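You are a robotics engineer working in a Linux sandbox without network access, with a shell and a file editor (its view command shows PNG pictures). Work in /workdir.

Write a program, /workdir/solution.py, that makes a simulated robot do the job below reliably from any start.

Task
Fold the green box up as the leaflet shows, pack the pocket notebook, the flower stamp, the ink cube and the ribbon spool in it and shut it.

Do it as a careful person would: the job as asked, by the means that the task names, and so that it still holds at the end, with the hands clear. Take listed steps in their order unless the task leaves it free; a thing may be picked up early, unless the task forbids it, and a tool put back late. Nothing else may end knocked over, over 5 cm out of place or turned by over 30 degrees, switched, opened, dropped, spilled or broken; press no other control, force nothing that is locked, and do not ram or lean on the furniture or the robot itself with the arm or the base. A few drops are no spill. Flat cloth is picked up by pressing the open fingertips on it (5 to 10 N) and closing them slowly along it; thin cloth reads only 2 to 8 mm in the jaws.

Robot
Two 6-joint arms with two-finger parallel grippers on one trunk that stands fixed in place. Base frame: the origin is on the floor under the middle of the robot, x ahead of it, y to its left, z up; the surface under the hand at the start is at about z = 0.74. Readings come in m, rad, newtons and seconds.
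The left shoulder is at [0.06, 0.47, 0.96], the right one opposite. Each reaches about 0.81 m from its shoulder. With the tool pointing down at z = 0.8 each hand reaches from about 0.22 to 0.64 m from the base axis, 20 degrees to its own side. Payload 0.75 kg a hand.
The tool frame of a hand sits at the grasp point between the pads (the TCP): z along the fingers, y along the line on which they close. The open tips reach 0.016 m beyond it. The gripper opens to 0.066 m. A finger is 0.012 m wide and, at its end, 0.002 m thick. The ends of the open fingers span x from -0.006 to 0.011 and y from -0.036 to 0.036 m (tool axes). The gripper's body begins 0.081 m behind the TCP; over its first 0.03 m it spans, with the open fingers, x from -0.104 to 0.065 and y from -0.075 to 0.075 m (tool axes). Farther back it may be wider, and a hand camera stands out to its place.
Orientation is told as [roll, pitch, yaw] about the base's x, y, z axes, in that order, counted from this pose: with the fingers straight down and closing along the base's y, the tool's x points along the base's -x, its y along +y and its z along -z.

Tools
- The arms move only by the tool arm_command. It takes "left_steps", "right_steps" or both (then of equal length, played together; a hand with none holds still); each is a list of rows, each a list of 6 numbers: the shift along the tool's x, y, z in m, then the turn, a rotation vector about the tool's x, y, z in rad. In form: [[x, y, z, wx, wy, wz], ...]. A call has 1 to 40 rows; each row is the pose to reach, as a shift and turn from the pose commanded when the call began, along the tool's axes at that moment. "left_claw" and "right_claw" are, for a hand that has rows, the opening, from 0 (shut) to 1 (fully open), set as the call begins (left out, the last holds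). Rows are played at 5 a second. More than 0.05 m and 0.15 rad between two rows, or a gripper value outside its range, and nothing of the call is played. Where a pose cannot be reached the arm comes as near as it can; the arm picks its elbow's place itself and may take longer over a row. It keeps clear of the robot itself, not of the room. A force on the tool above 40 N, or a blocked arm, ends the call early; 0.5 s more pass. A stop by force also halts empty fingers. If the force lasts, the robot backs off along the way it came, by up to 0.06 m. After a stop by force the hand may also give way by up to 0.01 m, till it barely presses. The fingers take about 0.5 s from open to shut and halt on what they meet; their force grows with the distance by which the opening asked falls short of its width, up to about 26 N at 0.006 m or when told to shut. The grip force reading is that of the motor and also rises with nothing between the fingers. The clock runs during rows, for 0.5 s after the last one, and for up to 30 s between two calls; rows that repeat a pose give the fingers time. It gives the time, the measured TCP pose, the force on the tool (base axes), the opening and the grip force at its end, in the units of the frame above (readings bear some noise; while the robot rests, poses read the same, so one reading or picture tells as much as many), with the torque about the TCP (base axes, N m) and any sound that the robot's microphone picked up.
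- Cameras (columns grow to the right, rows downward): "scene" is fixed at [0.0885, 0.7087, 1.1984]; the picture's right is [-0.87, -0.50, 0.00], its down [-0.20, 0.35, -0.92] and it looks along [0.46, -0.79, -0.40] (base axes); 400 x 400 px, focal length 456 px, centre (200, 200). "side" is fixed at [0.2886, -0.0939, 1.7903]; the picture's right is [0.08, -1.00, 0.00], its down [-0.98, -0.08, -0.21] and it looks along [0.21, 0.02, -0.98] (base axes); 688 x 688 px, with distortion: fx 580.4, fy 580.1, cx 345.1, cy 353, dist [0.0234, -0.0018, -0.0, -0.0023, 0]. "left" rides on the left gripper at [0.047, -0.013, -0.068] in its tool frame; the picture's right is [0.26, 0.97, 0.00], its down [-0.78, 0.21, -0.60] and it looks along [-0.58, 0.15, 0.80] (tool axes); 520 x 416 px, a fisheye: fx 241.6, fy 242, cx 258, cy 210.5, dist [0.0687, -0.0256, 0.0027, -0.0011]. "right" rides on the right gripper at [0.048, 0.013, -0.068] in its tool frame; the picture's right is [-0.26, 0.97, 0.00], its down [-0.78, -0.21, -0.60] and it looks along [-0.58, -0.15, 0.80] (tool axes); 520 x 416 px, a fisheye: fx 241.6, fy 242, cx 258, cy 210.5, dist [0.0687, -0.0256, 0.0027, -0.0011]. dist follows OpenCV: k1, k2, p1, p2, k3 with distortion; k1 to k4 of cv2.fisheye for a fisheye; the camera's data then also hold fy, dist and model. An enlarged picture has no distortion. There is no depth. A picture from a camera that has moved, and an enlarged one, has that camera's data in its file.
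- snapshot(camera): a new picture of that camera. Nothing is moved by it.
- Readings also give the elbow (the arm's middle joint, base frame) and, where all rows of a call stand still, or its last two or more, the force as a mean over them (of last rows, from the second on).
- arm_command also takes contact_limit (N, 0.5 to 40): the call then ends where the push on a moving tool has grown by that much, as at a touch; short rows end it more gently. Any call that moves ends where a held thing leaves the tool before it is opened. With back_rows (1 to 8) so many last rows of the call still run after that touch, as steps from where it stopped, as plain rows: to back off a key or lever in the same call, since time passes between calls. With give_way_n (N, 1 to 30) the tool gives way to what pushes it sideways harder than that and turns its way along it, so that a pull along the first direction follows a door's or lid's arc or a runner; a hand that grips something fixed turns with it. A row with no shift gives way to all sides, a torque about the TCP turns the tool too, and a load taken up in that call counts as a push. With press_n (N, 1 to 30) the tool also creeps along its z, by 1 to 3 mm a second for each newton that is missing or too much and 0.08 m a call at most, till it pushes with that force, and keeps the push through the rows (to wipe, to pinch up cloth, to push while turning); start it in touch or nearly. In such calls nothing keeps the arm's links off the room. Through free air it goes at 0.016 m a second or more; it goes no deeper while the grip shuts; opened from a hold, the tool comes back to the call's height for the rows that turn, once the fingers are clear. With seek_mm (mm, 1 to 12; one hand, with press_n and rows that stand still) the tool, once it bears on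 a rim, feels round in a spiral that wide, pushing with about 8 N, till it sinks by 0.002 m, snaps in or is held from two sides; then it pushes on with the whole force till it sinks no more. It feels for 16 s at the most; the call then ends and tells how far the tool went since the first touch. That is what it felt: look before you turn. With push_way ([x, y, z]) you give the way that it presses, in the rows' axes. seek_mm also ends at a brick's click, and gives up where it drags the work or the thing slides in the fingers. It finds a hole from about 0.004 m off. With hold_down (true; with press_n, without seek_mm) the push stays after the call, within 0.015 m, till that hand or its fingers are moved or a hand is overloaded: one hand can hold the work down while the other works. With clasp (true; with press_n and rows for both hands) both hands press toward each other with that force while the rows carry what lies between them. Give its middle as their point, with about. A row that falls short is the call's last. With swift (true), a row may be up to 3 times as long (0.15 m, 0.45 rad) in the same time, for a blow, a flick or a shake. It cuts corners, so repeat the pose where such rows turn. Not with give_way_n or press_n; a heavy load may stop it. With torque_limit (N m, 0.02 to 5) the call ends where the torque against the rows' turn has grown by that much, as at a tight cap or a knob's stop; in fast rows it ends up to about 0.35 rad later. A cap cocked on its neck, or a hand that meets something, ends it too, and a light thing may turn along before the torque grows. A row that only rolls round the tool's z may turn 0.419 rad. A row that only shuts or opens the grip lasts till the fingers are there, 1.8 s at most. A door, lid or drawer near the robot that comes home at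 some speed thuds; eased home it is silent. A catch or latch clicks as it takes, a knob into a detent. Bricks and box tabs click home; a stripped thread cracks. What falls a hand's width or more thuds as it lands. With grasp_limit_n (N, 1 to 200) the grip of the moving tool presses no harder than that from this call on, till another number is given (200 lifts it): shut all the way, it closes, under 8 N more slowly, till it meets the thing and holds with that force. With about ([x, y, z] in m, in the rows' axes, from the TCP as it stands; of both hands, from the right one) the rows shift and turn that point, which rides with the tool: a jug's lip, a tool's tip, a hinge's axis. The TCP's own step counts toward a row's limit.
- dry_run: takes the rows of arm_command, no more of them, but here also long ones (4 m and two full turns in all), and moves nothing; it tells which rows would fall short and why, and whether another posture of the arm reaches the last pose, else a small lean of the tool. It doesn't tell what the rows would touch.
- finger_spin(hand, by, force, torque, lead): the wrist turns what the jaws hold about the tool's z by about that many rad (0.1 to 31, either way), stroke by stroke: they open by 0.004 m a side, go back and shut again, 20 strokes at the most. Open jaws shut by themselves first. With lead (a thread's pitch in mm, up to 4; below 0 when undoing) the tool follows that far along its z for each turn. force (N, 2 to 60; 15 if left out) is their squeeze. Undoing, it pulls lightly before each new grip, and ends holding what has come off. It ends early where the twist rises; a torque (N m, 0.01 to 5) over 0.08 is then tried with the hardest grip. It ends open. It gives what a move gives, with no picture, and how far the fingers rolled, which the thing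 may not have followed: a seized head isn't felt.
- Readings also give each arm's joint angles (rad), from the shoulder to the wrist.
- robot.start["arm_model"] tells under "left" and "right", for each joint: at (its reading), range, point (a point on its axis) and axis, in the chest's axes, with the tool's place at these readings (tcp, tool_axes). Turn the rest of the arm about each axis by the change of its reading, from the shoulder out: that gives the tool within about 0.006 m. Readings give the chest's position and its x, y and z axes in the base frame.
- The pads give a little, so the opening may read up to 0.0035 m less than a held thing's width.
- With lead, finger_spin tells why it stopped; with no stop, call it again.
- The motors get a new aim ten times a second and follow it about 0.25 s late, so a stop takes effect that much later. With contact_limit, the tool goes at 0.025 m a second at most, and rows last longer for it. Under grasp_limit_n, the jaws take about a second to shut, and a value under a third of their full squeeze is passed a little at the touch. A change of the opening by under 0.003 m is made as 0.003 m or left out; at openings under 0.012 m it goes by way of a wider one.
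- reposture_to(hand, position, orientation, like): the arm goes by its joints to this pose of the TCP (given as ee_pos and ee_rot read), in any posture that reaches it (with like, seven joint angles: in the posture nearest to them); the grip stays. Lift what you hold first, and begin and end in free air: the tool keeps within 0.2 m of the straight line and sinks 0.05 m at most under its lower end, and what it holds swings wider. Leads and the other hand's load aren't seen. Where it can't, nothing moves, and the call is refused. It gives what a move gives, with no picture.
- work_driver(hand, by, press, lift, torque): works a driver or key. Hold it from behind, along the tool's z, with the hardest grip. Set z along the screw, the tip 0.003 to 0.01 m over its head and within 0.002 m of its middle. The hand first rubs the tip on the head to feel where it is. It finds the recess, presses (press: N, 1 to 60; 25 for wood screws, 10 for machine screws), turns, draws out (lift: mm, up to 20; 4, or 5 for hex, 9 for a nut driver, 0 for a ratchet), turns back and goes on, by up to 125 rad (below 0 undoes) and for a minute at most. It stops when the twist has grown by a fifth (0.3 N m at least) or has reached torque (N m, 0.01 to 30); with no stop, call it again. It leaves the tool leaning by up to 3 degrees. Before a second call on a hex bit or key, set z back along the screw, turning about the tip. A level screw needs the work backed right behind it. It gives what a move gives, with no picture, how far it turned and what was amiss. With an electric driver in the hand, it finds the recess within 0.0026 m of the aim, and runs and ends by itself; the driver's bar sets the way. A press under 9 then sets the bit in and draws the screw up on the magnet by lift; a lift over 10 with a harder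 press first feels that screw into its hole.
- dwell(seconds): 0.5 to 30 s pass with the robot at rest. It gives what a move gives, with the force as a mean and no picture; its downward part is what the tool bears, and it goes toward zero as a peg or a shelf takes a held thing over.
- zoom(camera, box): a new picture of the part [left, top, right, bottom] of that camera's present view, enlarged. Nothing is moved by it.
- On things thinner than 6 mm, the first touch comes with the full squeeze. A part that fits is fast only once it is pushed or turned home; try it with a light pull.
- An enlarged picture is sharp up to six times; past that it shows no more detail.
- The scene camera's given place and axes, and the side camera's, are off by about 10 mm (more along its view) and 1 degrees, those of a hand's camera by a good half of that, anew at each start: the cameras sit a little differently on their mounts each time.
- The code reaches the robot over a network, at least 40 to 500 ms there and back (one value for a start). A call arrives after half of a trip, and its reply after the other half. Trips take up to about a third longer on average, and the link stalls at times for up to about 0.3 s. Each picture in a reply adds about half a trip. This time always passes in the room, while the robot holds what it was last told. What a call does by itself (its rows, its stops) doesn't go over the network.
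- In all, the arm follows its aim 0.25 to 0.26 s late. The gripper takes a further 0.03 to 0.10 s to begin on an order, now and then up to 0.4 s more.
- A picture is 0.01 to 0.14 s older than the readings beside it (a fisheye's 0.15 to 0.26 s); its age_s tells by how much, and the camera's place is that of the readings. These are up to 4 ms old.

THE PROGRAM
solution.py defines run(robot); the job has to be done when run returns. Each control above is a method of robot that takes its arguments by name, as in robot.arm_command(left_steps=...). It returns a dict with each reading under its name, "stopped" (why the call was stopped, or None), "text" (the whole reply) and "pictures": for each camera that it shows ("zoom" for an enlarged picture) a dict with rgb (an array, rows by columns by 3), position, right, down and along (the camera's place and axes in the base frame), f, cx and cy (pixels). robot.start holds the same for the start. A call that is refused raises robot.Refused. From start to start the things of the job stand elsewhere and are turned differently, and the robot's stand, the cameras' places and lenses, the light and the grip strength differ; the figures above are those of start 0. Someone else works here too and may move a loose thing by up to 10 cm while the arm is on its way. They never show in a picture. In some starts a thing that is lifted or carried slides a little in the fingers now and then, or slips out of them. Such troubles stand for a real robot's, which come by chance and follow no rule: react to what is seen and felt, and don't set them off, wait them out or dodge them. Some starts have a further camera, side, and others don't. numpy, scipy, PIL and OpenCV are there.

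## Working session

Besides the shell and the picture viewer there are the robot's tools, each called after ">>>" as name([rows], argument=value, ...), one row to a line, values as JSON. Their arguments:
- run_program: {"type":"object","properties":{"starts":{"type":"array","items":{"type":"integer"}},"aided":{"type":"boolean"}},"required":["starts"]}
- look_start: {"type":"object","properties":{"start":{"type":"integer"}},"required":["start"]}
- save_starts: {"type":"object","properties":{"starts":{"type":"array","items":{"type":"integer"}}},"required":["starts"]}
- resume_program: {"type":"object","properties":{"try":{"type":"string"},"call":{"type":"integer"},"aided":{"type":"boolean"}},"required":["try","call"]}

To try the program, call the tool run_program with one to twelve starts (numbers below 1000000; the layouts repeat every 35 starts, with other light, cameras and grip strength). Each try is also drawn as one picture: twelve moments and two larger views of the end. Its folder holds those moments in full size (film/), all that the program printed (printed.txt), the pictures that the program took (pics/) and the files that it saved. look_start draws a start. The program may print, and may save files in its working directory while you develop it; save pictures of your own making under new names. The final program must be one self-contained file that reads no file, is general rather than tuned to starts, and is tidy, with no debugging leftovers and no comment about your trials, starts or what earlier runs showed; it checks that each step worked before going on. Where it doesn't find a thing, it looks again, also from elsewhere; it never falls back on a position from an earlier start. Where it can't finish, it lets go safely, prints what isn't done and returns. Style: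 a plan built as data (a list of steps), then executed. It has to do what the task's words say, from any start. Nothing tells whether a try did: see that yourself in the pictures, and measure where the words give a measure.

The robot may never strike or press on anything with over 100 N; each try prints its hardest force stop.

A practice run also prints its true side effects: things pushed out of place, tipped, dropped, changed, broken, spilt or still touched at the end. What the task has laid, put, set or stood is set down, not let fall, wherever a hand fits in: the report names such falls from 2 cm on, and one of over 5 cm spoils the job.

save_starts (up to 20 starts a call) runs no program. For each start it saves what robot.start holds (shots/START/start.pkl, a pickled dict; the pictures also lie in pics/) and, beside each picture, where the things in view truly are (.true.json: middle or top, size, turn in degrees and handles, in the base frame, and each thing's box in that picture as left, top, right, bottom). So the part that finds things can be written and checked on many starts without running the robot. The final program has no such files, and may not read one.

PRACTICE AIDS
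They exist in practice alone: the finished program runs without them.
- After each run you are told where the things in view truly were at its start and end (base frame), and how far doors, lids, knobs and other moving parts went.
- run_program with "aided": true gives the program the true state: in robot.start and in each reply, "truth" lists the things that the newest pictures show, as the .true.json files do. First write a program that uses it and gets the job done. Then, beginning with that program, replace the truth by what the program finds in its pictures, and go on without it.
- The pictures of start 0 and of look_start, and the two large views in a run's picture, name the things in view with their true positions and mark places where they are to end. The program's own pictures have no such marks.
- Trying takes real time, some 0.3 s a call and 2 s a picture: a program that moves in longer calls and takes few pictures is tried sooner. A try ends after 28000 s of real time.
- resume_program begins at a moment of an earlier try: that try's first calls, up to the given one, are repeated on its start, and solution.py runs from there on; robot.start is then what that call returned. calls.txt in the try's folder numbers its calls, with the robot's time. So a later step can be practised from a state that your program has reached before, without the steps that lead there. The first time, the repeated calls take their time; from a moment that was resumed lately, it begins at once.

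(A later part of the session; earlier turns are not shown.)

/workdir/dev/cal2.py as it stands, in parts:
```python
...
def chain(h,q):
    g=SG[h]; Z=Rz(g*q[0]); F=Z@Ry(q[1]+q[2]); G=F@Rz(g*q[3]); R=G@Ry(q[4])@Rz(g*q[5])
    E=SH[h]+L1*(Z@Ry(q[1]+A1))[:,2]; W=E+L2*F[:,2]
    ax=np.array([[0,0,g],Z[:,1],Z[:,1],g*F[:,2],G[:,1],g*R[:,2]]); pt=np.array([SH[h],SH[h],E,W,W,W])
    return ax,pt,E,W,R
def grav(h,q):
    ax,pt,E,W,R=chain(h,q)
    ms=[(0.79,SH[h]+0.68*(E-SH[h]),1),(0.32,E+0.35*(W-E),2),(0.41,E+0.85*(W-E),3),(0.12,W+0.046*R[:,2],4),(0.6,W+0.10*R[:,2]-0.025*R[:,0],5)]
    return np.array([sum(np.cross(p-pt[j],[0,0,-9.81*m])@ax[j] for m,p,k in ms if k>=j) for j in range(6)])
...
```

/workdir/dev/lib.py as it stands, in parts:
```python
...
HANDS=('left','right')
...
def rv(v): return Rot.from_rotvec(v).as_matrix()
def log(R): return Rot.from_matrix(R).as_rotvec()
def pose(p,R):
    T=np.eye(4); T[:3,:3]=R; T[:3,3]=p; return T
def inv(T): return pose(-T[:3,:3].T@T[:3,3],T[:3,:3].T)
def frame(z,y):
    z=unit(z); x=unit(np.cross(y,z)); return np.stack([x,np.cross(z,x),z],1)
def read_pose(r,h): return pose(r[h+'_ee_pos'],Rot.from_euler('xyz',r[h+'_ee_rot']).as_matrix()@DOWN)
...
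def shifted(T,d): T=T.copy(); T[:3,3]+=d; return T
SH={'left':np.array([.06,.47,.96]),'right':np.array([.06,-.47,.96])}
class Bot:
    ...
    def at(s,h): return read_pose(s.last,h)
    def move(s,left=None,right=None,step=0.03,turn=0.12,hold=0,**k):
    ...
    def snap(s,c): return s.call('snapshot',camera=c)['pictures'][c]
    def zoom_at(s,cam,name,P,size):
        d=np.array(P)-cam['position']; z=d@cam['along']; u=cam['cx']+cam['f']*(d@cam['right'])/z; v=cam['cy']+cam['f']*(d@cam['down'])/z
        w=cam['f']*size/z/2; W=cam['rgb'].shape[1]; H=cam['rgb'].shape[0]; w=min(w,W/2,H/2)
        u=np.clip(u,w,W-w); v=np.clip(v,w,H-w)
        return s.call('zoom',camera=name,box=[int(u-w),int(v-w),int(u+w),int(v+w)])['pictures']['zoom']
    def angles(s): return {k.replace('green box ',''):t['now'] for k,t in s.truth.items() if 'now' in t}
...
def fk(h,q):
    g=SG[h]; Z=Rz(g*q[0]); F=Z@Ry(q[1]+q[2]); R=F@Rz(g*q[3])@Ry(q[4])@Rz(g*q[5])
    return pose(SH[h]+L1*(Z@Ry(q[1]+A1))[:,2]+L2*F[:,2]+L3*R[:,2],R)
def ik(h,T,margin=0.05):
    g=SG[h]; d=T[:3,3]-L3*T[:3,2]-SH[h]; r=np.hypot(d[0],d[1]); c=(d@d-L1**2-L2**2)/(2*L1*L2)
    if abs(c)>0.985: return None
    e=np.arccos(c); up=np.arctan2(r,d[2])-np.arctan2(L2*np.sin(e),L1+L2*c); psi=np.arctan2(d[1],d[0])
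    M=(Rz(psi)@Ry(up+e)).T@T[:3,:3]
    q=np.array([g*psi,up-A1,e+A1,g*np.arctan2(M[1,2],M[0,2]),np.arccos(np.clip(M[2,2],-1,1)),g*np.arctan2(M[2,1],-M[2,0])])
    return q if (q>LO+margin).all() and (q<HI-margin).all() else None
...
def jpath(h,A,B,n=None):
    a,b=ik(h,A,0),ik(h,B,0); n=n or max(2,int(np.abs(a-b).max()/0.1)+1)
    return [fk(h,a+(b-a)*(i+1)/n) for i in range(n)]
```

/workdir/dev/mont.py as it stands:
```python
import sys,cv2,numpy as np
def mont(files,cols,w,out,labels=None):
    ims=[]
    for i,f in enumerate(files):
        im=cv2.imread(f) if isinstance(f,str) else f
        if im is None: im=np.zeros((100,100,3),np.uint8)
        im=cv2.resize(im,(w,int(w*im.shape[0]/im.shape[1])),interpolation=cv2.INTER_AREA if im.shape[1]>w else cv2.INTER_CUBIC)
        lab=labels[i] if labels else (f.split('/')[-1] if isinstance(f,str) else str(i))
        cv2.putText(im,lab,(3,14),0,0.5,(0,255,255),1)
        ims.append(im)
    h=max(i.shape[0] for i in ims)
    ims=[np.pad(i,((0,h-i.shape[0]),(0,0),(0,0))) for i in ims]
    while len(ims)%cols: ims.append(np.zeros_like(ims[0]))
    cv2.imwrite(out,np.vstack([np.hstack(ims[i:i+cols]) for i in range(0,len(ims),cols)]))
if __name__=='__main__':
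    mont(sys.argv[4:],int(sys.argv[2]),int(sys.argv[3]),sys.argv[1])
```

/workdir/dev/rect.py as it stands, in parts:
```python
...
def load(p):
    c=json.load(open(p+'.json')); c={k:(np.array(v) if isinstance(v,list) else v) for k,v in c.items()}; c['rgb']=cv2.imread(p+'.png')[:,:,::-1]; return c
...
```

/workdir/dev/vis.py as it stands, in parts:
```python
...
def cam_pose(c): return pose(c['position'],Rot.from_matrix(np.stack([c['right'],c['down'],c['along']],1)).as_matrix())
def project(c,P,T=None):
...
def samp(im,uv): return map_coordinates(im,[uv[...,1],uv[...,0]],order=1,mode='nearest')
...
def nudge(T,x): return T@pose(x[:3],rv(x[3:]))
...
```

View /workdir/dev/m.png

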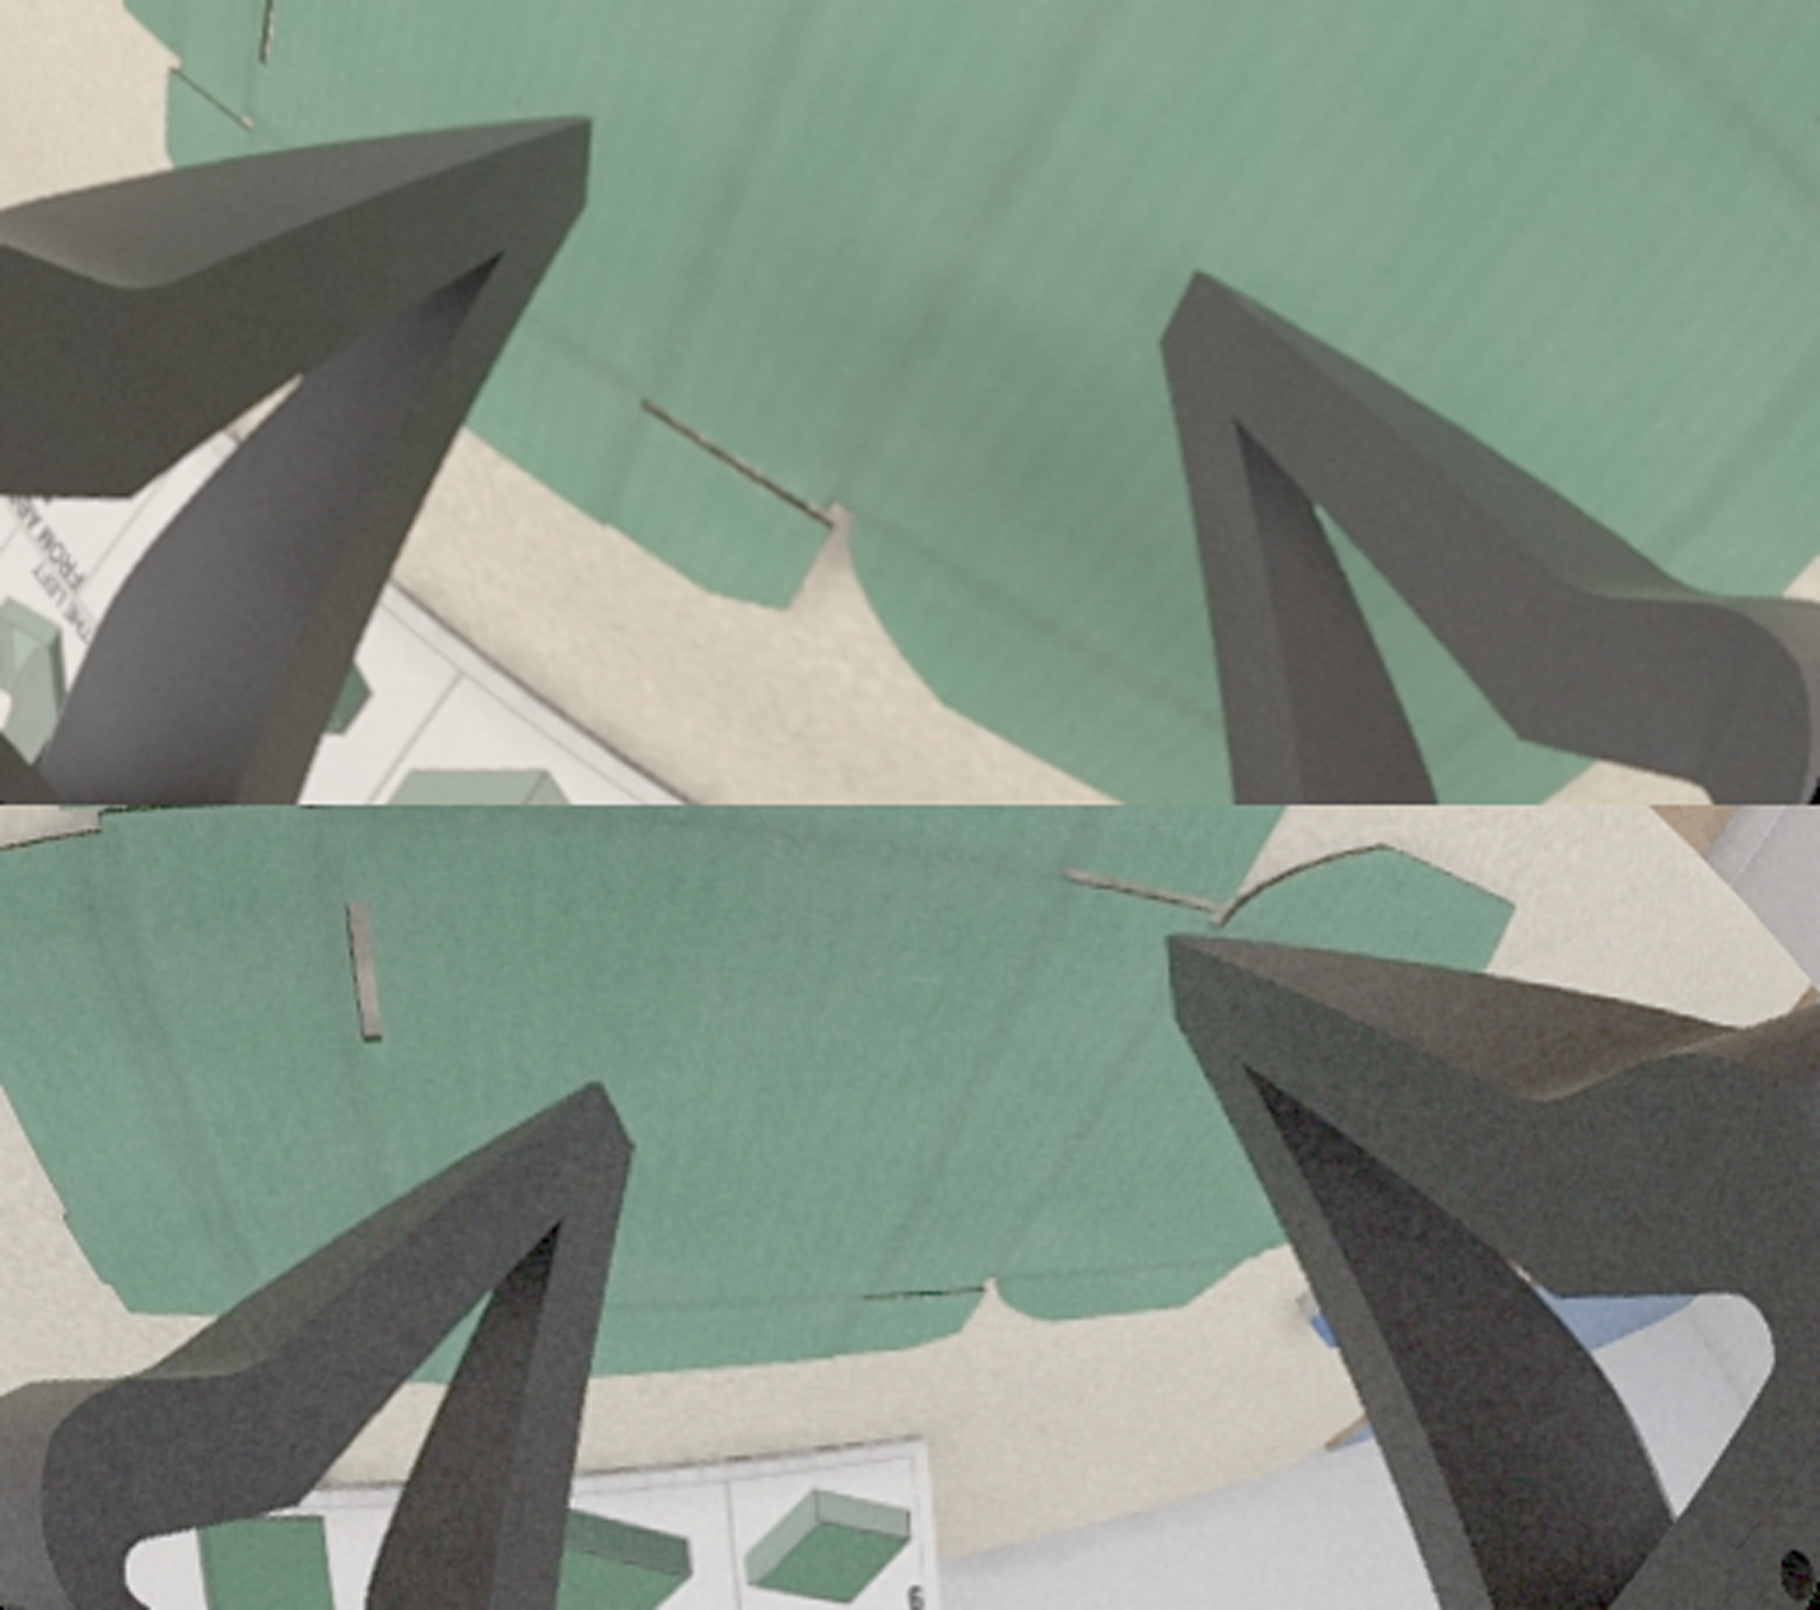

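```bash
cd /workdir; cat > dev/fing.py <<'E'
import sys; sys.path.insert(0,'/workdir/dev')
from vis import *
from scipy.optimize import least_squares
# x0,x1,t,a,b,c,d,gap
FP=np.array([-0.003,0.0075,0.0015,0.32,0.07,0.3,0.36,0.0])
def finger_points(fp,w):
    x0,x1,t,a,b,c,d,gap=fp; P=[];D=[]; zt=0.016
    for s in (-1,1):
        y=w/2+gap
        for u in np.linspace(.25,.75,5): P.append([x0+u*(x1-x0),s*y,zt]); D.append([s,0,0])
        for L in np.linspace(.002,.05,16): P.append([x0-a*L,s*(y+b*L),zt-L]); D.append([s*a,-b,s])
        for L in np.linspace(.002,.03,12): P.append([x1+c*L,s*(y+t+d*L),zt-L]); D.append([s*c,d,-s])
    return np.array(P),np.array(D,float)
def fmeasure(c,M,fp,w,rng):
    P,D=finger_points(fp,w); uv=project(c,P,M); tan=project(c,P+1e-4*D,M)-uv; n=np.stack([-tan[:,1],tan[:,0]],1); n/=np.linalg.norm(n,axis=1,keepdims=True)
    if 'G' not in c: c['G']=cv2.GaussianBlur(c['rgb'][...,1].astype(np.float32),(0,0),0.7)
    s=np.arange(-rng-4,rng+4.01,0.5); g=samp(c['G'],uv[:,None]+s[None,:,None]*n[:,None]); k=6; mid=s[k+2:-k-2]
    ins,out=g[:,2:-2*k-2],g[:,2*k+2:-2]
    score=np.where((ins<60)&(out>1.4*ins+8),(g[:,k+4:-k]-g[:,k:-k-4])/(out+10),-1); j=score.argmax(1); i=np.arange(len(P)); ok=score[i,j]>0.1
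    wv=g[i[:,None],j[:,None]+np.arange(2*k+5)]; hi,lo=wv[:,1:4].mean(1),wv[:,-4:-1].mean(1)
    frac=np.clip((wv[:,4:-4]-lo[:,None])/(hi-lo+1e-6)[:,None],-.2,1.2)
    return ok,uv+(mid[j]+(frac.sum(1)-frac.shape[1]/2)*0.5)[:,None]*n,n
SIG=np.array([.0035]*3+[.008]*3)
def fit_mount(c,M0,fp,w):
    x=np.zeros(6); P,_=finger_points(fp,w)
    for rng in (30,25,15,8,4,3):
        ok,tgt,n=fmeasure(c,nudge(M0,x),fp,w,rng); sg=max(rng/5,0.5)
        s=least_squares(lambda x:np.r_[((project(c,P[ok],nudge(M0,x))-tgt[ok])*n[ok]).sum(1)/sg,x/SIG*0.7],x,loss='cauchy',x_scale=SIG); x=s.x
    return x,ok,tgt,n,s.fun[:-6]*sg
if __name__=='__main__':
    V=[]
    for s in range(35):
        st=pickle.load(open(f'shots/{s}/start.pkl','rb'))
        for h in HANDS:
            c=st['pictures'][h]; V.append(dict(c=c,M=inv(read_pose(st,h))@cam_pose(c),w=st[h+'_width'],h=h))
    print(V[0]['M'],V[2]['M'],V[1]['M'],V[0]['c']['f'],V[2]['c']['f'],V[2]['c']['dist'])
    fp=FP.copy()
    for rnd in range(3):
        for v in V: v['x'],v['ok'],v['tgt'],v['n'],v['r']=fit_mount(v['c'],v['M'],fp,v['w'])
        print('inliers',[int((np.abs(v['r'])<0.7).sum()) for v in V])
        G=[v for v in V if (np.abs(v['r'])<1.0).sum()>45]
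        for it in range(6):
            H=np.diag(1/np.array([.01]*3+[.3]*4+[.0002])**2); g=H@(fp-FP); 
            for v in G:
                f=lambda z:((project(v['c'],finger_points(z[:8],v['w'])[0][v['ok']],nudge(v['M'],z[8:]))-v['tgt'][v['ok']])*v['n'][v['ok']]).sum(1)/0.3
                z=np.r_[fp,v['x']]; r=f(z); J=np.stack([(f(z+1e-6*e)-r)/1e-6 for e in np.eye(14)],1); w=1/(1+(r/2)**2)
                A=J.T@(J*w[:,None]); b=J.T@(w*r); A[8:,8:]+=np.diag(1/SIG**2); b[8:]+=v['x']/SIG**2
                K=np.linalg.inv(A[8:,8:]); H+=A[:8,:8]-A[:8,8:]@K@A[8:,:8]; g+=b[:8]-A[:8,8:]@K@b[8:]; v['s']=(K,A,b); v['r']=r*.3
            d=-np.linalg.solve(H,g); fp=fp+d
            for v in G: K,A,b=v['s']; v['x']=v['x']-K@(b[8:]+A[8:,:8]@d)
        X=np.array([v['x'] for v in G]); r=np.concatenate([v['r'] for v in G])
        print(len(G),np.array2string(fp,precision=5,separator=','),'med res',np.median(np.abs(r)),'mean',X.mean(0),'sd',X.std(0))
    print(V[0]['x'],V[1]['x'])
    ims=[]
    for v in V[:12]:
        im=np.ascontiguousarray(v['c']['rgb'][:,:,::-1])
        for u,w in project(v['c'],finger_points(fp,v['w'])[0],nudge(v['M'],v['x'])): cv2.circle(im,(int(round(u)),int(round(w))),1,(0,0,255),-1)
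        ims.append(im)
    from mont import mont; mont(ims,4,480,'dev/m.png')
E
time python3 dev/fing.py
```

```text
[[ 0.2571 -0.7753 -0.577   0.0476]
 [ 0.9664  0.206   0.1537 -0.0121]
 [-0.0003 -0.5971  0.8022 -0.0682]
 [ 0.      0.      0.      1.    ]] [[ 0.2567 -0.7761 -0.576   0.0473]
 [ 0.9665  0.2069  0.152  -0.0124]
 [ 0.0012 -0.5958  0.8032 -0.0683]
 [ 0.      0.      0.      1.    ]] [[-0.2549 -0.7757 -0.5774  0.0469]
 [ 0.967  -0.2048 -0.1517  0.0135]
 [-0.0006 -0.597   0.8022 -0.0674]
 [ 0.      0.      0.      1.    ]] 241.6 241.6 [ 0.0687 -0.0256  0.0027 -0.0011]
inliers [3, 7, 4, 8, 6, 4, 3, 1, 4, 2, 6, 5, 2, 6, 2, 2, 2, 2, 4, 3, 2, 3, 2, 4, 6, 2, 3, 4, 3, 4, 2, 2, 2, 7, 5, 10, 6, 2, 8, 4, 11, 2, 4, 3, 3, 5, 2, 5, 2, 5, 2, 11, 3, 5, 2, 5, 4, 6, 4, 7, 2, 2, 2, 6, 1, 4, 2, 6, 5, 3]Traceback (most recent call last):
  File "/workdir/dev/fing.py", line 51, in <module>
    X=np.array([v['x'] for v in G]); r=np.concatenate([v['r'] for v in G])
                                       ~~~~~~~~~~~~~~^^^^^^^^^^^^^^^^^^^^^
ValueError: need at least one array to concatenate

real	0m8.689s
user	0m8.478s
sys	0m0.296s
```

```bash
cd /workdir; python3 - <<'E'
s=open('dev/fing.py').read()
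s=s.replace("P=[];D=[]; zt","P=[];D=[]; zt").replace("n/=np.linalg.norm(n,axis=1,keepdims=True)\n    if 'G'","n/=np.linalg.norm(n,axis=1,keepdims=True)\n    mid=project(c,P,M).reshape(2,-1,2).mean(1).repeat(len(P)//2,0); n*=np.sign(((uv-mid)*n).sum(1))[:,None]\n    if 'G'")
open('dev/fing.py','w').write(s)
E
time python3 dev/fing.py
```

```text
[[ 0.2571 -0.7753 -0.577   0.0476]
 [ 0.9664  0.206   0.1537 -0.0121]
 [-0.0003 -0.5971  0.8022 -0.0682]
 [ 0.      0.      0.      1.    ]] [[ 0.2567 -0.7761 -0.576   0.0473]
 [ 0.9665  0.2069  0.152  -0.0124]
 [ 0.0012 -0.5958  0.8032 -0.0683]
 [ 0.      0.      0.      1.    ]] [[-0.2549 -0.7757 -0.5774  0.0469]
 [ 0.967  -0.2048 -0.1517  0.0135]
 [-0.0006 -0.597   0.8022 -0.0674]
 [ 0.      0.      0.      1.    ]] 241.6 241.6 [ 0.0687 -0.0256  0.0027 -0.0011]
inliers [35, 37, 37, 35, 36, 37, 35, 37, 35, 37, 35, 38, 37, 36, 34, 38, 37, 37, 39, 36, 34, 37, 37, 35, 37, 35, 35, 36, 37, 38, 35, 36, 36, 36, 37, 36, 37, 36, 36, 35, 35, 36, 30, 36, 37, 36, 35, 35, 36, 36, 35, 37, 36, 36, 36, 35, 35, 45, 37, 36, 36, 36, 37, 37, 37, 35, 34, 37, 33, 36]
1 [-0.00784, 0.00163, 0.00302, 0.35007, 0.10001, 0.21144, 0.4388 ,-0.00006] med res 0.04782015094121195 mean [ 0.0075 -0.0001 -0.0054 -0.0002  0.0053 -0.0044] sd [0. 0. 0. 0. 0. 0.]
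inliers [66, 65, 64, 66, 66, 66, 65, 66, 64, 66, 64, 63, 65, 63, 64, 62, 66, 64, 65, 65, 65, 66, 62, 66, 66, 65, 33, 65, 64, 65, 64, 28, 66, 66, 66, 65, 66, 64, 62, 34, 62, 65, 34, 64, 65, 65, 64, 66, 64, 65, 64, 66, 66, 62, 65, 64, 29, 62, 64, 64, 64, 65, 62, 63, 66, 64, 64, 65, 62, 65]
65 [-0.00158, 0.00798, 0.0027 , 0.34991, 0.09512, 0.21487, 0.39709,-0.00008] med res 0.06719310972872339 mean [-0.0002 -0.0004  0.0005  0.      0.0003 -0.0007] sd [0.0038 0.0028 0.0065 0.0059 0.0062 0.0064]
inliers [66, 65, 66, 66, 66, 66, 64, 66, 65, 66, 62, 64, 65, 64, 64, 63, 66, 65, 62, 65, 65, 66, 63, 66, 64, 65, 66, 64, 63, 65, 66, 64, 66, 65, 66, 65, 66, 64, 62, 64, 62, 64, 33, 64, 65, 65, 65, 66, 64, 64, 63, 66, 66, 62, 65, 64, 27, 61, 64, 64, 64, 65, 62, 64, 66, 64, 64, 65, 62, 66]
68 [-0.00125, 0.00832, 0.00268, 0.34985, 0.09504, 0.21472, 0.39806,-0.00005] med res 0.0687038447317853 mean [-0.0002 -0.0004  0.0005  0.      0.0002 -0.0007] sd [0.0037 0.0029 0.0065 0.0058 0.0061 0.0063]
[ 0.001   0.0026  0.007   0.0018  0.0023 -0.0067] [ 0.0011  0.0031  0.0005  0.0026 -0.0067  0.0062]
real	0m20.365s
user	0m20.276s
sys	0m0.304s
```

```bash
cd /workdir; sed -i 's/^FP=np.array.*/FP=np.array([-0.00125,0.00832,0.00268,0.34985,0.09504,0.21472,0.39806,0.0])/' dev/fing.py
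cat > dev/cal4.py <<'E'
import sys; sys.path.insert(0,'/workdir/dev')
from fing import *
run=sys.argv[1]
B,res=pickle.load(open(run+'/fit.pkl','rb')); st,data=pickle.load(open(run+'/cal.pkl','rb')); out={'B':B}
for h in HANDS:
    D=[d for d in res if d['h']==h]; M0=pose(np.mean([d['M'][:3,3] for d in D],0),Rot.from_matrix([d['M'][:3,:3] for d in D]).mean().as_matrix())
    xs=np.array([fit_mount(r['pictures'][h],M0,FP,0.066)[0] for k,r in data if k==h][:8]); print(xs.std(0)); M=nudge(M0,np.median(xs,0))
    print(h,M0.round(5),np.std([d['M'][:3,3] for d in D],0))
    def f(x):
        o=[]
        for d in D:
            T=pose(SH[h]+x[6:9],rv([*x[9:11],0]))@pose(-SH[h],np.eye(3))@fk(h,ik(h,d['A'],-1)+x[:6])@pose(x[11:14],np.eye(3))@M
            E=inv(d['T'])@T; o+=list(np.linalg.cholesky(d['info']['H']/d['info']['n']).T@np.r_[E[:3,3],log(E[:3,:3])])
        return np.r_[o,x]
    s=least_squares(f,np.zeros(14)); x=s.x; print(h,np.sqrt((s.fun[:-14]**2).sum()/len(D)),np.degrees(x[:6]),x[6:])
    out[h]=dict(dq=x[:6],base=pose(SH[h]+x[6:9],rv([*x[9:11],0]))@pose(-SH[h],np.eye(3)),tool=pose(x[11:14],np.eye(3)),M=M)
pickle.dump(out,open('dev/cal0.pkl','wb'))
E
python3 dev/cal4.py runs/005_start0
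cat >> dev/lib.py <<'E'
TIP=np.array([0.0035,0,0.016])
def tip_pose(p,z,y,off=(0,0,0)):
    R=frame(z,y); return pose(np.array(p)-R@(TIP+off),R)
class CBot(Bot):
    def __init__(s,robot,cal,cmd=None): super().__init__(robot,cmd); s.cal=cal; s.bias={h:np.zeros(3) for h in HANDS}
    def true(s,h,A=None):
        c=s.cal[h]; return c['base']@fk(h,ik(h,s.at(h) if A is None else A,-1)+c['dq'])@c['tool']
    def toread(s,h,T):
        c=s.cal[h]; q=ik(h,inv(c['base'])@T@inv(c['tool']),-1)
        assert q is not None,('unreachable',h,T)
        return fk(h,q-c['dq'])
    def tip(s,h,off=(0,0,0)): T=s.true(h); return T[:3,3]+T[:3,:3]@(TIP+off)
    def go(s,left=None,right=None,**k):
        g={h:[s.toread(h,shifted(T,s.bias[h])) for T in (p if isinstance(p,list) else [p])] for h,p in (('left',left),('right',right)) if p is not None}
        return s.move(**g,**k)
    def fly(s,left=None,right=None,**k):
        g={h:s.toread(h,T) for h,T in (('left',left),('right',right)) if T is not None}
        n=max(len(jpath(h,s.cmd[h],T)) for h,T in g.items())
        for h in g: s.bias[h]=np.zeros(3)
        return s.move(**{h:jpath(h,s.cmd[h],T,n) for h,T in g.items()},step=0.045,turn=0.14,**k)
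    def settle(s,h,T,n=3,axes=(1,1,1)):
        for i in range(n):
            e=(T[:3,3]-s.true(h)[:3,3])*axes
            if np.linalg.norm(e)<0.0008: break
            s.bias[h]=s.bias[h]+e; s.go(**{h:T},hold=1)
    def rep(s,tag,B,hands=HANDS):
        o=f'[{s.n}] {tag}'
        for h in hands: o+=f" {h[0]}:tip {np.round((inv(B)@[*s.tip(h),1])[:3]*1e3,1)} F {s.last[h+'_force']} w {s.last[h+'_width']}"
        print(o)
    def state(s,cam='side',size=0.45,P=None):
        s.truth={}
        if P is None: s.snap(cam)
        else: s.zoom_at(s.r.start['pictures'][cam] if 'pictures' in s.r.start and cam in s.r.start['pictures'] else s.cams[cam],cam,P,size)
        b=s.truth.get('green box',{})
        print(f'   [{s.n}]',b.get('centre'),b.get('yaw'),b.get('tilt'),{k:v for k,v in s.angles().items() if abs(v)>0.4})
E
cat > solution.py <<'E'
import sys
sys.path.insert(0,'/workdir/dev')
from lib import *
def run(robot):
    cal=pickle.load(open('/workdir/dev/cal0.pkl','rb')); B=shifted(cal['B'],[0,0,-0.0029]); b=CBot(robot,cal)
    def tp(p,z,y,off=(0,0,0)): return B@tip_pose(np.array(p)/1e3,z,y,off)
    st=lambda:b.state('scene',0.3,B[:3,3])
    H=lambda z:tp([0,90,z],[0.25,-0.5,-1],[1,0.5,0])
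    W=lambda x,z:tp([x,-20,z],[0.5,0.25,-1],[1,0,0.5])
    print(ik('left',H(0)),ik('right',W(-140,0)))
    b.fly(left=H(60),right=W(-145,60),left_claw=1,right_claw=0); b.rep('above',B)
    for z in (20,10,6,3,0,-3,-6,-9,-12):
        b.go(left=H(z),right=W(-145,z-2 if z>0 else -2),hold=1); b.rep(f'z{z}',B)
    st()
    for x in (-140,-136,-132,-128,-124):
        b.go(right=W(x,-2),hold=1); b.rep(f'x{x}',B)
    st()
    for x,z in ((-124,4),(-124,10),(-123,16),(-120,22),(-114,28),(-104,32),(-90,34),(-75,34)):
        b.go(right=W(x,z),hold=1); b.rep(f'x{x} z{z}',B); st()
    b.go(right=W(-140,50)); st()
E
```

```text
[0.0001 0.0001 0.     0.0007 0.0007 0.0002]
left [[ 0.2568 -0.7756 -0.5766  0.0477]
 [ 0.9665  0.206   0.1533 -0.0127]
 [-0.0001 -0.5967  0.8025 -0.0685]
 [ 0.      0.      0.      1.    ]] [0.0002 0.0002 0.0001]
left 0.3316153757186316 [ 1.2475 -0.9683 -0.0006 -4.1195  3.0303 -2.2472] [ 0.0096 -0.0041 -0.0006  0.0134  0.0132  0.0002 -0.0004 -0.0006]
[0.0001 0.0001 0.     0.001  0.0007 0.0003]
right [[-0.2554 -0.7758 -0.577   0.047 ]
 [ 0.9668 -0.205  -0.1523  0.0125]
 [-0.0001 -0.5968  0.8024 -0.0672]
 [ 0.      0.      0.      1.    ]] [0.0003 0.0005 0.0002]
right 0.2329998178412208 [ 0.5719  0.3456 -0.1113 -1.8323 -1.1525 -3.5214] [-0.0049  0.002  -0.0002 -0.0038 -0.0068  0.0001 -0.0002  0.0001]
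```

>>> run_program(starts=[0], aided=true)

```text
start 0: the program ran to its end; ended at 32 s after 35 calls; force stops 0; side effects: kit box is still touched; kit box back is still touched; picture: runs/006_start0/film.png
truly, at the start (base frame, m): green box middle [0.487, -0.109, 0.741], turned -1.0 degrees; pocket notebook middle [0.627, 0.297, 0.748], turned -35.0 degrees; green box inside top [0.487, -0.107, 0.743], turned -1.0 degrees; flower stamp middle [0.43, 0.277, 0.75], turned 10.0 degrees; ink cube middle [0.37, -0.438, 0.75], turned -88.0 degrees; ribbon spool middle [0.558, -0.429, 0.749], turned -169.0 degrees; green box left front ear middle [0.376, -0.215, 0.741], turned to -0.0 degrees (shut 90.0, open 0.0); green box left side middle [0.377, -0.108, 0.741], turned to 0.0 degrees (shut 90.0, open 0.0); green box front wall middle [0.486, -0.214, 0.741], turned to -0.0 degrees (shut 90.0, open 0.0); green box wall top middle [0.486, -0.241, 0.741], turned to -0.0 degrees (shut 90.0, open 0.0); green box inner wall middle [0.485, -0.268, 0.741], turned to 0.0 degrees (shut 90.0, open 0.0); green box left lid wing middle [0.39, 0.101, 0.741], turned to 0.0 degrees (shut 90.0, open 0.0); green box left back ear middle [0.379, -0.003, 0.741], turned to 0.0 degrees (shut 90.0, open 0.0); green box back wall middle [0.489, -0.004, 0.741], turned to -0.0 degrees (shut 90.0, open 0.0); green box right front ear middle [0.596, -0.218, 0.741], turned to -0.0 degrees (shut 90.0, open 0.0); green box lid middle [0.49, 0.096, 0.741], turned to 0.0 degrees (shut 90.0, open 0.0)
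truly, at the end (base frame, m): green box middle [0.492, -0.114, 0.741], turned -1.0 degrees; pocket notebook middle [0.627, 0.297, 0.748], turned -35.0 degrees; green box inside top [0.492, -0.113, 0.743], turned -1.0 degrees; flower stamp middle [0.43, 0.277, 0.75], turned 10.0 degrees; ink cube middle [0.37, -0.438, 0.75], turned -88.0 degrees; ribbon spool middle [0.558, -0.429, 0.749], turned -169.0 degrees; green box back wall middle [0.493, -0.009, 0.741], turned to 0.0 degrees (shut 90.0, open 0.0); green box left side middle [0.382, -0.113, 0.742], turned to 0.0 degrees (shut 90.0, open 0.0); green box left back ear middle [0.383, -0.009, 0.742], turned to 0.0 degrees (shut 90.0, open 0.0); green box lid middle [0.494, 0.091, 0.742], turned to -0.0 degrees (shut 90.0, open 0.0); green box right back ear middle [0.603, -0.011, 0.742], turned to 0.0 degrees (shut 90.0, open 0.0); green box left front ear middle [0.381, -0.221, 0.742], turned to -0.0 degrees (shut 90.0, open 0.0); green box right side middle [0.602, -0.116, 0.742], turned to 0.0 degrees (shut 90.0, open 0.0); green box left lid wing middle [0.394, 0.095, 0.742], turned to 0.0 degrees (shut 90.0, open 0.0); green box right lid wing middle [0.595, 0.093, 0.742], turned to 0.0 degrees (shut 90.0, open 0.0); green box front wall middle [0.491, -0.22, 0.742], turned to -0.0 degrees (shut 90.0, open 0.0)
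truly, parts that move: green box left front ear turns from 90 (shut) to 0 (open) degrees: -0 at the start, -0 to -0 on the way, -0 at the end; green box left side turns from 90 (shut) to 0 (open) degrees: 0 at the start, 0 to 0 on the way, 0 at the end; green box front wall turns from 90 (shut) to 0 (open) degrees: -0 at the start, -0 to -0 on the way, -0 at the end; green box wall top turns from 90 (shut) to 0 (open) degrees: -0 at the start, -0 to -0 on the way, -0 at the end; green box inner wall turns from 90 (shut) to 0 (open) degrees: 0 at the start, 0 to 0 on the way, 0 at the end; green box left lid wing turns from 90 (shut) to 0 (open) degrees: 0 at the start, 0 to 0 on the way, 0 at the end; green box left back ear turns from 90 (shut) to 0 (open) degrees: 0 at the start, 0 to 0 on the way, 0 at the end; green box back wall turns from 90 (shut) to 0 (open) degrees: -0 at the start, -0 to -0 on the way, 0 at the end
8.4    3. ] F [-2.1, -1.3, 3.6] w 0.0
[7] z-3 l:tip [ 0.1 87.7  5.5] F [-10.2, 9.6, 10.2] w 0.066 r:tip [-141.7  -18.3    2.9] F [-1.3, -1.1, 2.6] w 0.0
[8] z-6 l:tip [ 0.8 86.5  5.3] F [-9.8, 9.6, 11.2] w 0.066 r:tip [-141.7  -18.3    2.9] F [-2.3, -0.7, 3.8] w 0.0
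[9] z-9 l:tip [ 1.8 85.   5.3] F [-9.9, 10.8, 14.1] w 0.066 r:tip [-141.7  -18.3    2.8] F [-0.5, -2.1, 3.0] w 0.0
[10] z-12 l:tip [ 2.9 84.4  5.3] F [-10.8, 9.5, 14.8] w 0.066 r:tip [-141.8  -18.3    2.7] F [-1.9, -0.8, 3.5] w 0.0
   [11] [0.491, -0.113, 0.741] -1.0 0 {}
[12] x-140 l:tip [ 3.1 84.3  5.2] F [-9.4, 10.1, 14.7] w 0.066 r:tip [-140.9  -19.6    1.2] F [-6.0, -6.4, 6.8] w 0.0
[13] x-136 l:tip [ 3.1 84.1  5.3] F [-9.6, 8.8, 14.3] w 0.066 r:tip [-136.5  -20.     1.2] F [-5.8, -5.7, 5.9] w 0.0
[14] x-132 l:tip [ 3.3 84.   5.3] F [-8.0, 8.1, 13.7] w 0.066 r:tip [-134.5  -18.8    1.3] F [-6.5, -7.0, 6.7] w 0.0
[15] x-128 l:tip [ 3.4 83.9  5.2] F [-7.8, 7.5, 13.3] w 0.066 r:tip [-131.5  -17.5    1.2] F [-9.2, -8.2, 9.7] w 0.0
[16] x-124 l:tip [ 3.3 83.9  4.9] F [-7.5, 6.2, 13.2] w 0.066 r:tip [-130.8  -16.8    1.1] F [-12.1, -9.2, 12.9] w 0.0
   [17] [0.491, -0.114, 0.741] -1.0 0 {}
[18] x-124 z4 l:tip [ 3.4 83.6  5. ] F [-9.7, 10.4, 13.1] w 0.066 r:tip [-130.5  -16.7    1.1] F [-3.5, -0.7, 0.5] w 0.0
   [19] [0.492, -0.114, 0.741] -1.0 0 {}
[20] x-124 z10 l:tip [ 3.6 83.6  5.1] F [-8.9, 8.7, 11.8] w 0.066 r:tip [-130.1  -19.8    2.2] F [-2.1, 1.2, 0.1] w 0.0
   [21] [0.492, -0.114, 0.741] -1.0 0 {}
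[22] x-123 z16 l:tip [ 3.7 83.5  5.1] F [-9.2, 8.4, 12.6] w 0.066 r:tip [-124.5  -23.     9.2] F [0.2, -0.2, -5.6] w 0.0
   [23] [0.492, -0.114, 0.741] -1.0 0 {}
[24] x-120 z22 l:tip [ 3.7 83.4  5.1] F [-8.8, 8.4, 12.1] w 0.066 r:tip [-123.1  -23.8   14.6] F [0.1, -0.6, -5.4] w 0.0
   [25] [0.492, -0.114, 0.741] -1.0 0 {}
[26] x-114 z28 l:tip [ 3.7 83.4  5.1] F [-7.7, 7.3, 11.2] w 0.066 r:tip [-116.9  -23.5   19.9] F [-1.7, -0.6, -6.1] w 0.0
   [27] [0.492, -0.114, 0.741] -1.0 0 {}
[28] x-104 z32 l:tip [ 3.8 83.4  5.1] F [-7.4, 7.6, 12.4] w 0.066 r:tip [-107.3  -23.6   24.3] F [-0.2, -0.1, -6.4] w 0.0
   [29] [0.492, -0.114, 0.741] -1.0 0 {}
[30] x-90 z34 l:tip [ 4.  83.3  5.1] F [-6.9, 7.1, 11.8] w 0.066 r:tip [-92.2 -22.4  31.6] F [-3.8, -3.6, -0.5] w 0.0
   [31] [0.492, -0.114, 0.741] -1.0 0 {}
[32] x-75 z34 l:tip [ 4.  83.3  5.1] F [-7.0, 6.4, 11.9] w 0.066 r:tip [-91.8 -21.8  31.9] F [-3.4, -4.5, 0.2] w 0.0
   [33] [0.492, -0.114, 0.741] -1.0 0 {}
   [35] [0.492, -0.114, 0.741] -1.0 0 {}
```

```bash
cd /workdir; head -8 runs/006_start0/printed.txt; python3 dev/mont.py dev/m.png 4 450 $(ls runs/006_start0/pics/*zoom.png | sed -n '1p;2p;4p;5p;6p;9p;10p;11p')
```

```text
[ 0.8022  1.0119  1.0378  0.2656  0.6206 -0.4977] [ 0.99    0.5292  2.0972 -1.3145  0.2621 -2.5134]
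[1] above l:tip [-1.4 90.4 63.2] F [-4.6, 4.1, 3.3] w 0.066 r:tip [-140.7  -18.2   65.7] F [0.5, 1.4, 1.4] w 0.0
[2] z20 l:tip [-1.7 88.3 23.7] F [-3.5, 4.4, 3.7] w 0.066 r:tip [-141.   -17.3   23.1] F [-0.2, -0.6, 2.6] w 0.0
[3] z10 l:tip [-0.2 87.5 15. ] F [2.2, -1.1, 2.7] w 0.066 r:tip [-142.   -18.6   13.4] F [-1.3, -1.1, 3.5] w 0.0
[4] z6 l:tip [-0.2 87.6 11.2] F [-1.2, 0.6, 3.7] w 0.066 r:tip [-141.   -17.9    9.4] F [-0.1, 0.7, 3.0] w 0.0
[5] z3 l:tip [-0.7 88.5  7.5] F [-3.0, 2.3, 3.6] w 0.066 r:tip [-141.4  -18.7    5.8] F [-2.3, -2.0, 3.8] w 0.0
[6] z0 l:tip [-0.7 88.3  5.5] F [-4.8, 6.0, 5.8] w 0.066 r:tip [-141.7  -18.4    3. ] F [-2.1, -1.3, 3.6] w 0.0
[7] z-3 l:tip [ 0.1 87.7  5.5] F [-10.2, 9.6, 10.2] w 0.066 r:tip [-141.7  -18.3    2.9] F [-1.3, -1.1, 2.6] w 0.0
```

View /workdir/dev/m.png

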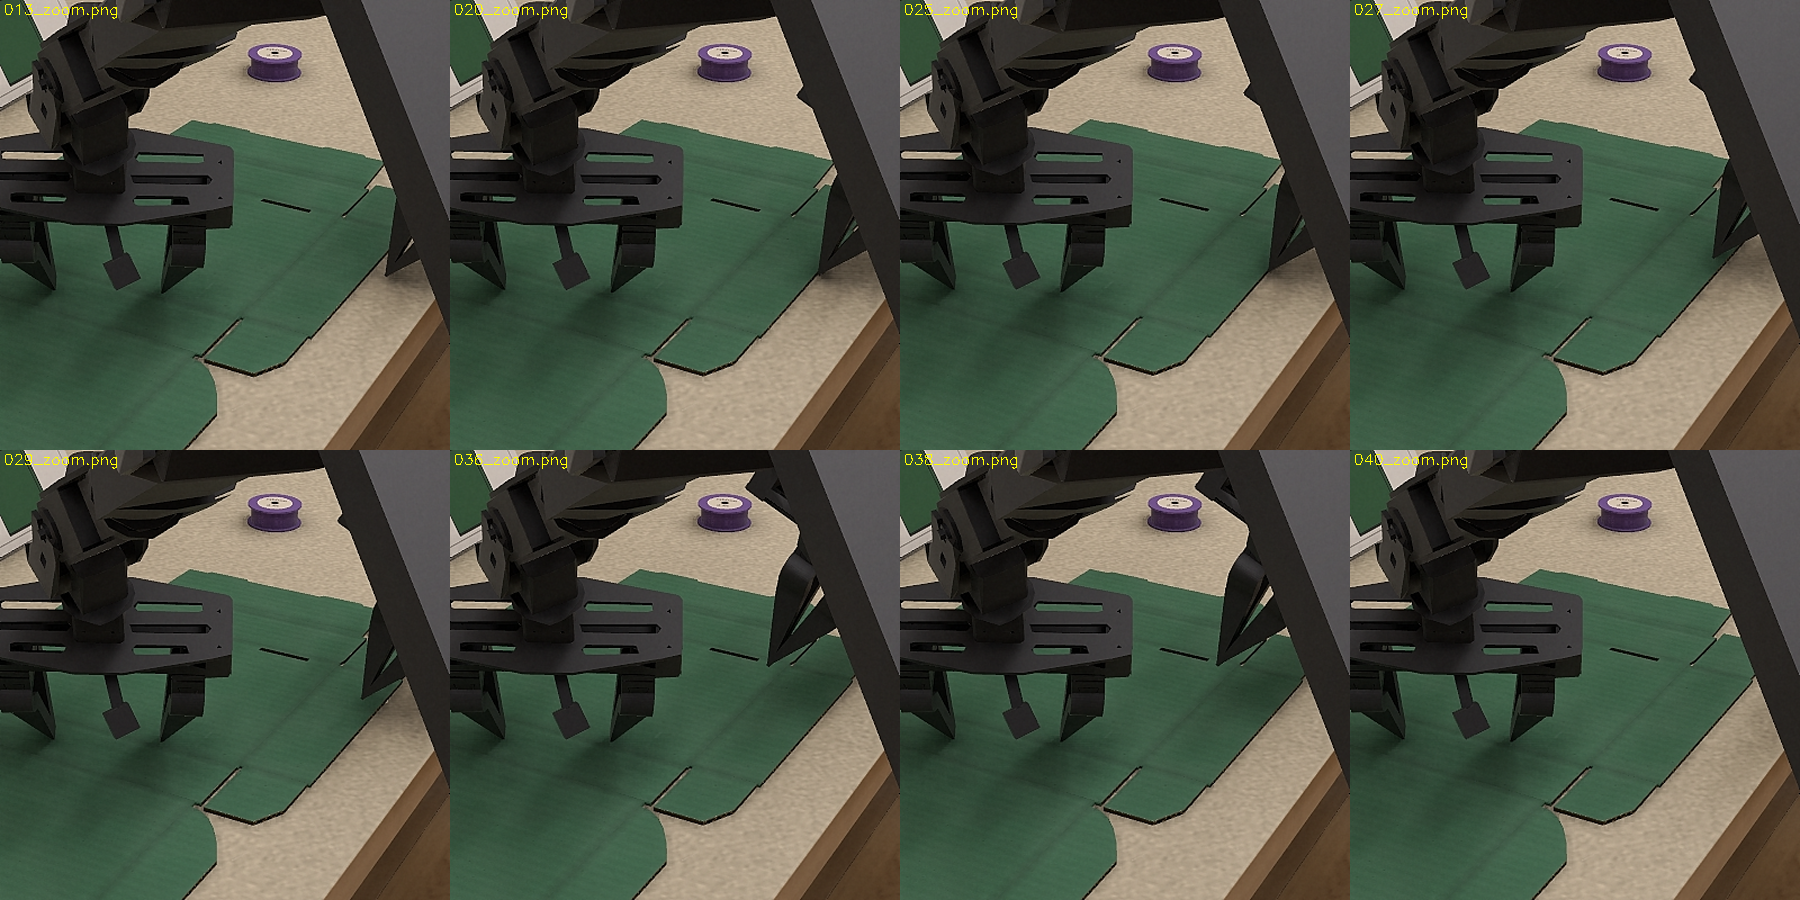

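```bash
cd /workdir; cat > solution.py <<'E'
import sys
sys.path.insert(0,'/workdir/dev')
from lib import *
def run(robot):
    b=Bot(robot); L=[]; rng=np.random.default_rng(0)
    def mv(q,hold=1):
        b.move(**{h:jpath(h,b.cmd[h],fk(h,q[h]),max(1,int(np.abs(q[h]-ik(h,b.cmd[h],-1)).max()/0.1)+1)) for h in HANDS},hold=hold,step=0.045,turn=0.14)
        L.append((dict(q),b.last))
    for q0 in ([0.3,0.55,1.2,0.2,1.0,0.3],[0.1,0.0,1.9,-0.4,1.2,-0.5]):
        q0=np.array(q0)
        for d in list(np.r_[0:6,6:-6:-1,-6:1]*0.01):
            mv({'left':q0+d,'right':q0+d*np.array([1,1,-1,1,-1,1])})
        for i in range(12):
            mv({h:q0+rng.uniform(-1,1,6)*[.15,.1,.15,.3,.3,.3] for h in HANDS},hold=0)
            mv(L[-1][0],hold=2)
    pickle.dump(L,open('id.pkl','wb'))
E
cat > dev/idn.py <<'E'
import sys; sys.path.insert(0,'/workdir/dev')
from cal2 import *
L=pickle.load(open(sys.argv[1]+'/id.pkl','rb'))
def jac(h,q):
    ax,pt,E,W,R=chain(h,q); p=W+L3*R[:,2]; return np.r_[np.cross(ax,p-pt).T,ax.T]
for h in HANDS:
    E=[];Tq=[];G=[]
    for i,(qc,r) in enumerate(L):
        q=ik(h,read_pose(r,h),-1); tau=jac(h,q).T@np.r_[r[h+'_force'],r[h+'_wrist_torque']]; E.append(q-qc[h]); Tq.append(tau); G.append(grav(h,q))
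        if h=='left' and (i<34 or 49<=i<74) : print(i,np.round((q-qc[h])*1e3,1),np.round(tau,2))
    E=np.array(E);Tq=np.array(Tq);G=np.array(G)
    for j in range(6):
        A=np.c_[E[:,j],G[:,j],np.ones(len(E))]; c=np.linalg.lstsq(A,Tq[:,j],rcond=None)[0]; print(h,j,c,np.std(A@c-Tq[:,j]),np.std(Tq[:,j]))
E
```

```text
(no output)
```

>>> run_program(starts=[0])

```text
start 0: the program ran to its end; ended at 127 s after 98 calls; force stops 0; side effects: none; picture: runs/007_start0/film.png
truly, at the start (base frame, m): green box middle [0.487, -0.109, 0.741], turned -1.0 degrees; pocket notebook middle [0.627, 0.297, 0.748], turned -35.0 degrees; green box inside top [0.487, -0.107, 0.743], turned -1.0 degrees; flower stamp middle [0.43, 0.277, 0.75], turned 10.0 degrees; ink cube middle [0.37, -0.438, 0.75], turned -88.0 degrees; ribbon spool middle [0.558, -0.429, 0.749], turned -169.0 degrees; green box left front ear middle [0.376, -0.215, 0.741], turned to -0.0 degrees (shut 90.0, open 0.0); green box left side middle [0.377, -0.108, 0.741], turned to 0.0 degrees (shut 90.0, open 0.0); green box front wall middle [0.486, -0.214, 0.741], turned to -0.0 degrees (shut 90.0, open 0.0); green box wall top middle [0.486, -0.241, 0.741], turned to -0.0 degrees (shut 90.0, open 0.0); green box inner wall middle [0.485, -0.268, 0.741], turned to 0.0 degrees (shut 90.0, open 0.0); green box left lid wing middle [0.39, 0.101, 0.741], turned to 0.0 degrees (shut 90.0, open 0.0); green box left back ear middle [0.379, -0.003, 0.741], turned to 0.0 degrees (shut 90.0, open 0.0); green box back wall middle [0.489, -0.004, 0.741], turned to -0.0 degrees (shut 90.0, open 0.0); green box right front ear middle [0.596, -0.218, 0.741], turned to -0.0 degrees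 (shut 90.0, open 0.0); green box lid middle [0.49, 0.096, 0.741], turned to 0.0 degrees (shut 90.0, open 0.0)
truly, at the end (base frame, m): green box middle [0.487, -0.109, 0.741], turned -1.0 degrees; pocket notebook middle [0.627, 0.297, 0.748], turned -35.0 degrees; green box inside top [0.487, -0.107, 0.743], turned -1.0 degrees; flower stamp middle [0.43, 0.277, 0.75], turned 10.0 degrees; ink cube middle [0.37, -0.438, 0.75], turned -88.0 degrees; ribbon spool middle [0.558, -0.429, 0.749], turned -169.0 degrees; green box inner wall middle [0.485, -0.268, 0.741], turned to 0.0 degrees (shut 90.0, open 0.0); green box wall top middle [0.486, -0.241, 0.741], turned to -0.0 degrees (shut 90.0, open 0.0); green box left front ear middle [0.376, -0.215, 0.741], turned to -0.0 degrees (shut 90.0, open 0.0); green box front wall middle [0.486, -0.214, 0.741], turned to -0.0 degrees (shut 90.0, open 0.0); green box lid flap middle [0.491, 0.192, 0.741], turned to 0.0 degrees (shut 90.0, open 0.0); green box right front ear middle [0.596, -0.218, 0.741], turned to -0.0 degrees (shut 90.0, open 0.0); green box left lid wing middle [0.39, 0.101, 0.741], turned to 0.0 degrees (shut 90.0, open 0.0); green box left side middle [0.377, -0.108, 0.741], turned to 0.0 degrees (shut 90.0, open 0.0); green box lid middle [0.49, 0.096, 0.741], turned to 0.0 degrees (shut 90.0, open 0.0); green box right side middle [0.597, -0.111, 0.741], turned to 0.0 degrees (shut 90.0, open 0.0)
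truly, parts that move: green box left front ear turns from 90 (shut) to 0 (open) degrees: -0 at the start, -0 to -0 on the way, -0 at the end; green box left side turns from 90 (shut) to 0 (open) degrees: 0 at the start, 0 to 0 on the way, 0 at the end; green box front wall turns from 90 (shut) to 0 (open) degrees: -0 at the start, -0 to -0 on the way, -0 at the end; green box wall top turns from 90 (shut) to 0 (open) degrees: -0 at the start, -0 to -0 on the way, -0 at the end; green box inner wall turns from 90 (shut) to 0 (open) degrees: 0 at the start, 0 to 0 on the way, 0 at the end; green box left lid wing turns from 90 (shut) to 0 (open) degrees: 0 at the start, 0 to 0 on the way, 0 at the end; green box left back ear turns from 90 (shut) to 0 (open) degrees: 0 at the start, 0 to 0 on the way, 0 at the end; green box back wall turns from 90 (shut) to 0 (open) degrees: -0 at the start, -0 to -0 on the way, -0 at the end
```

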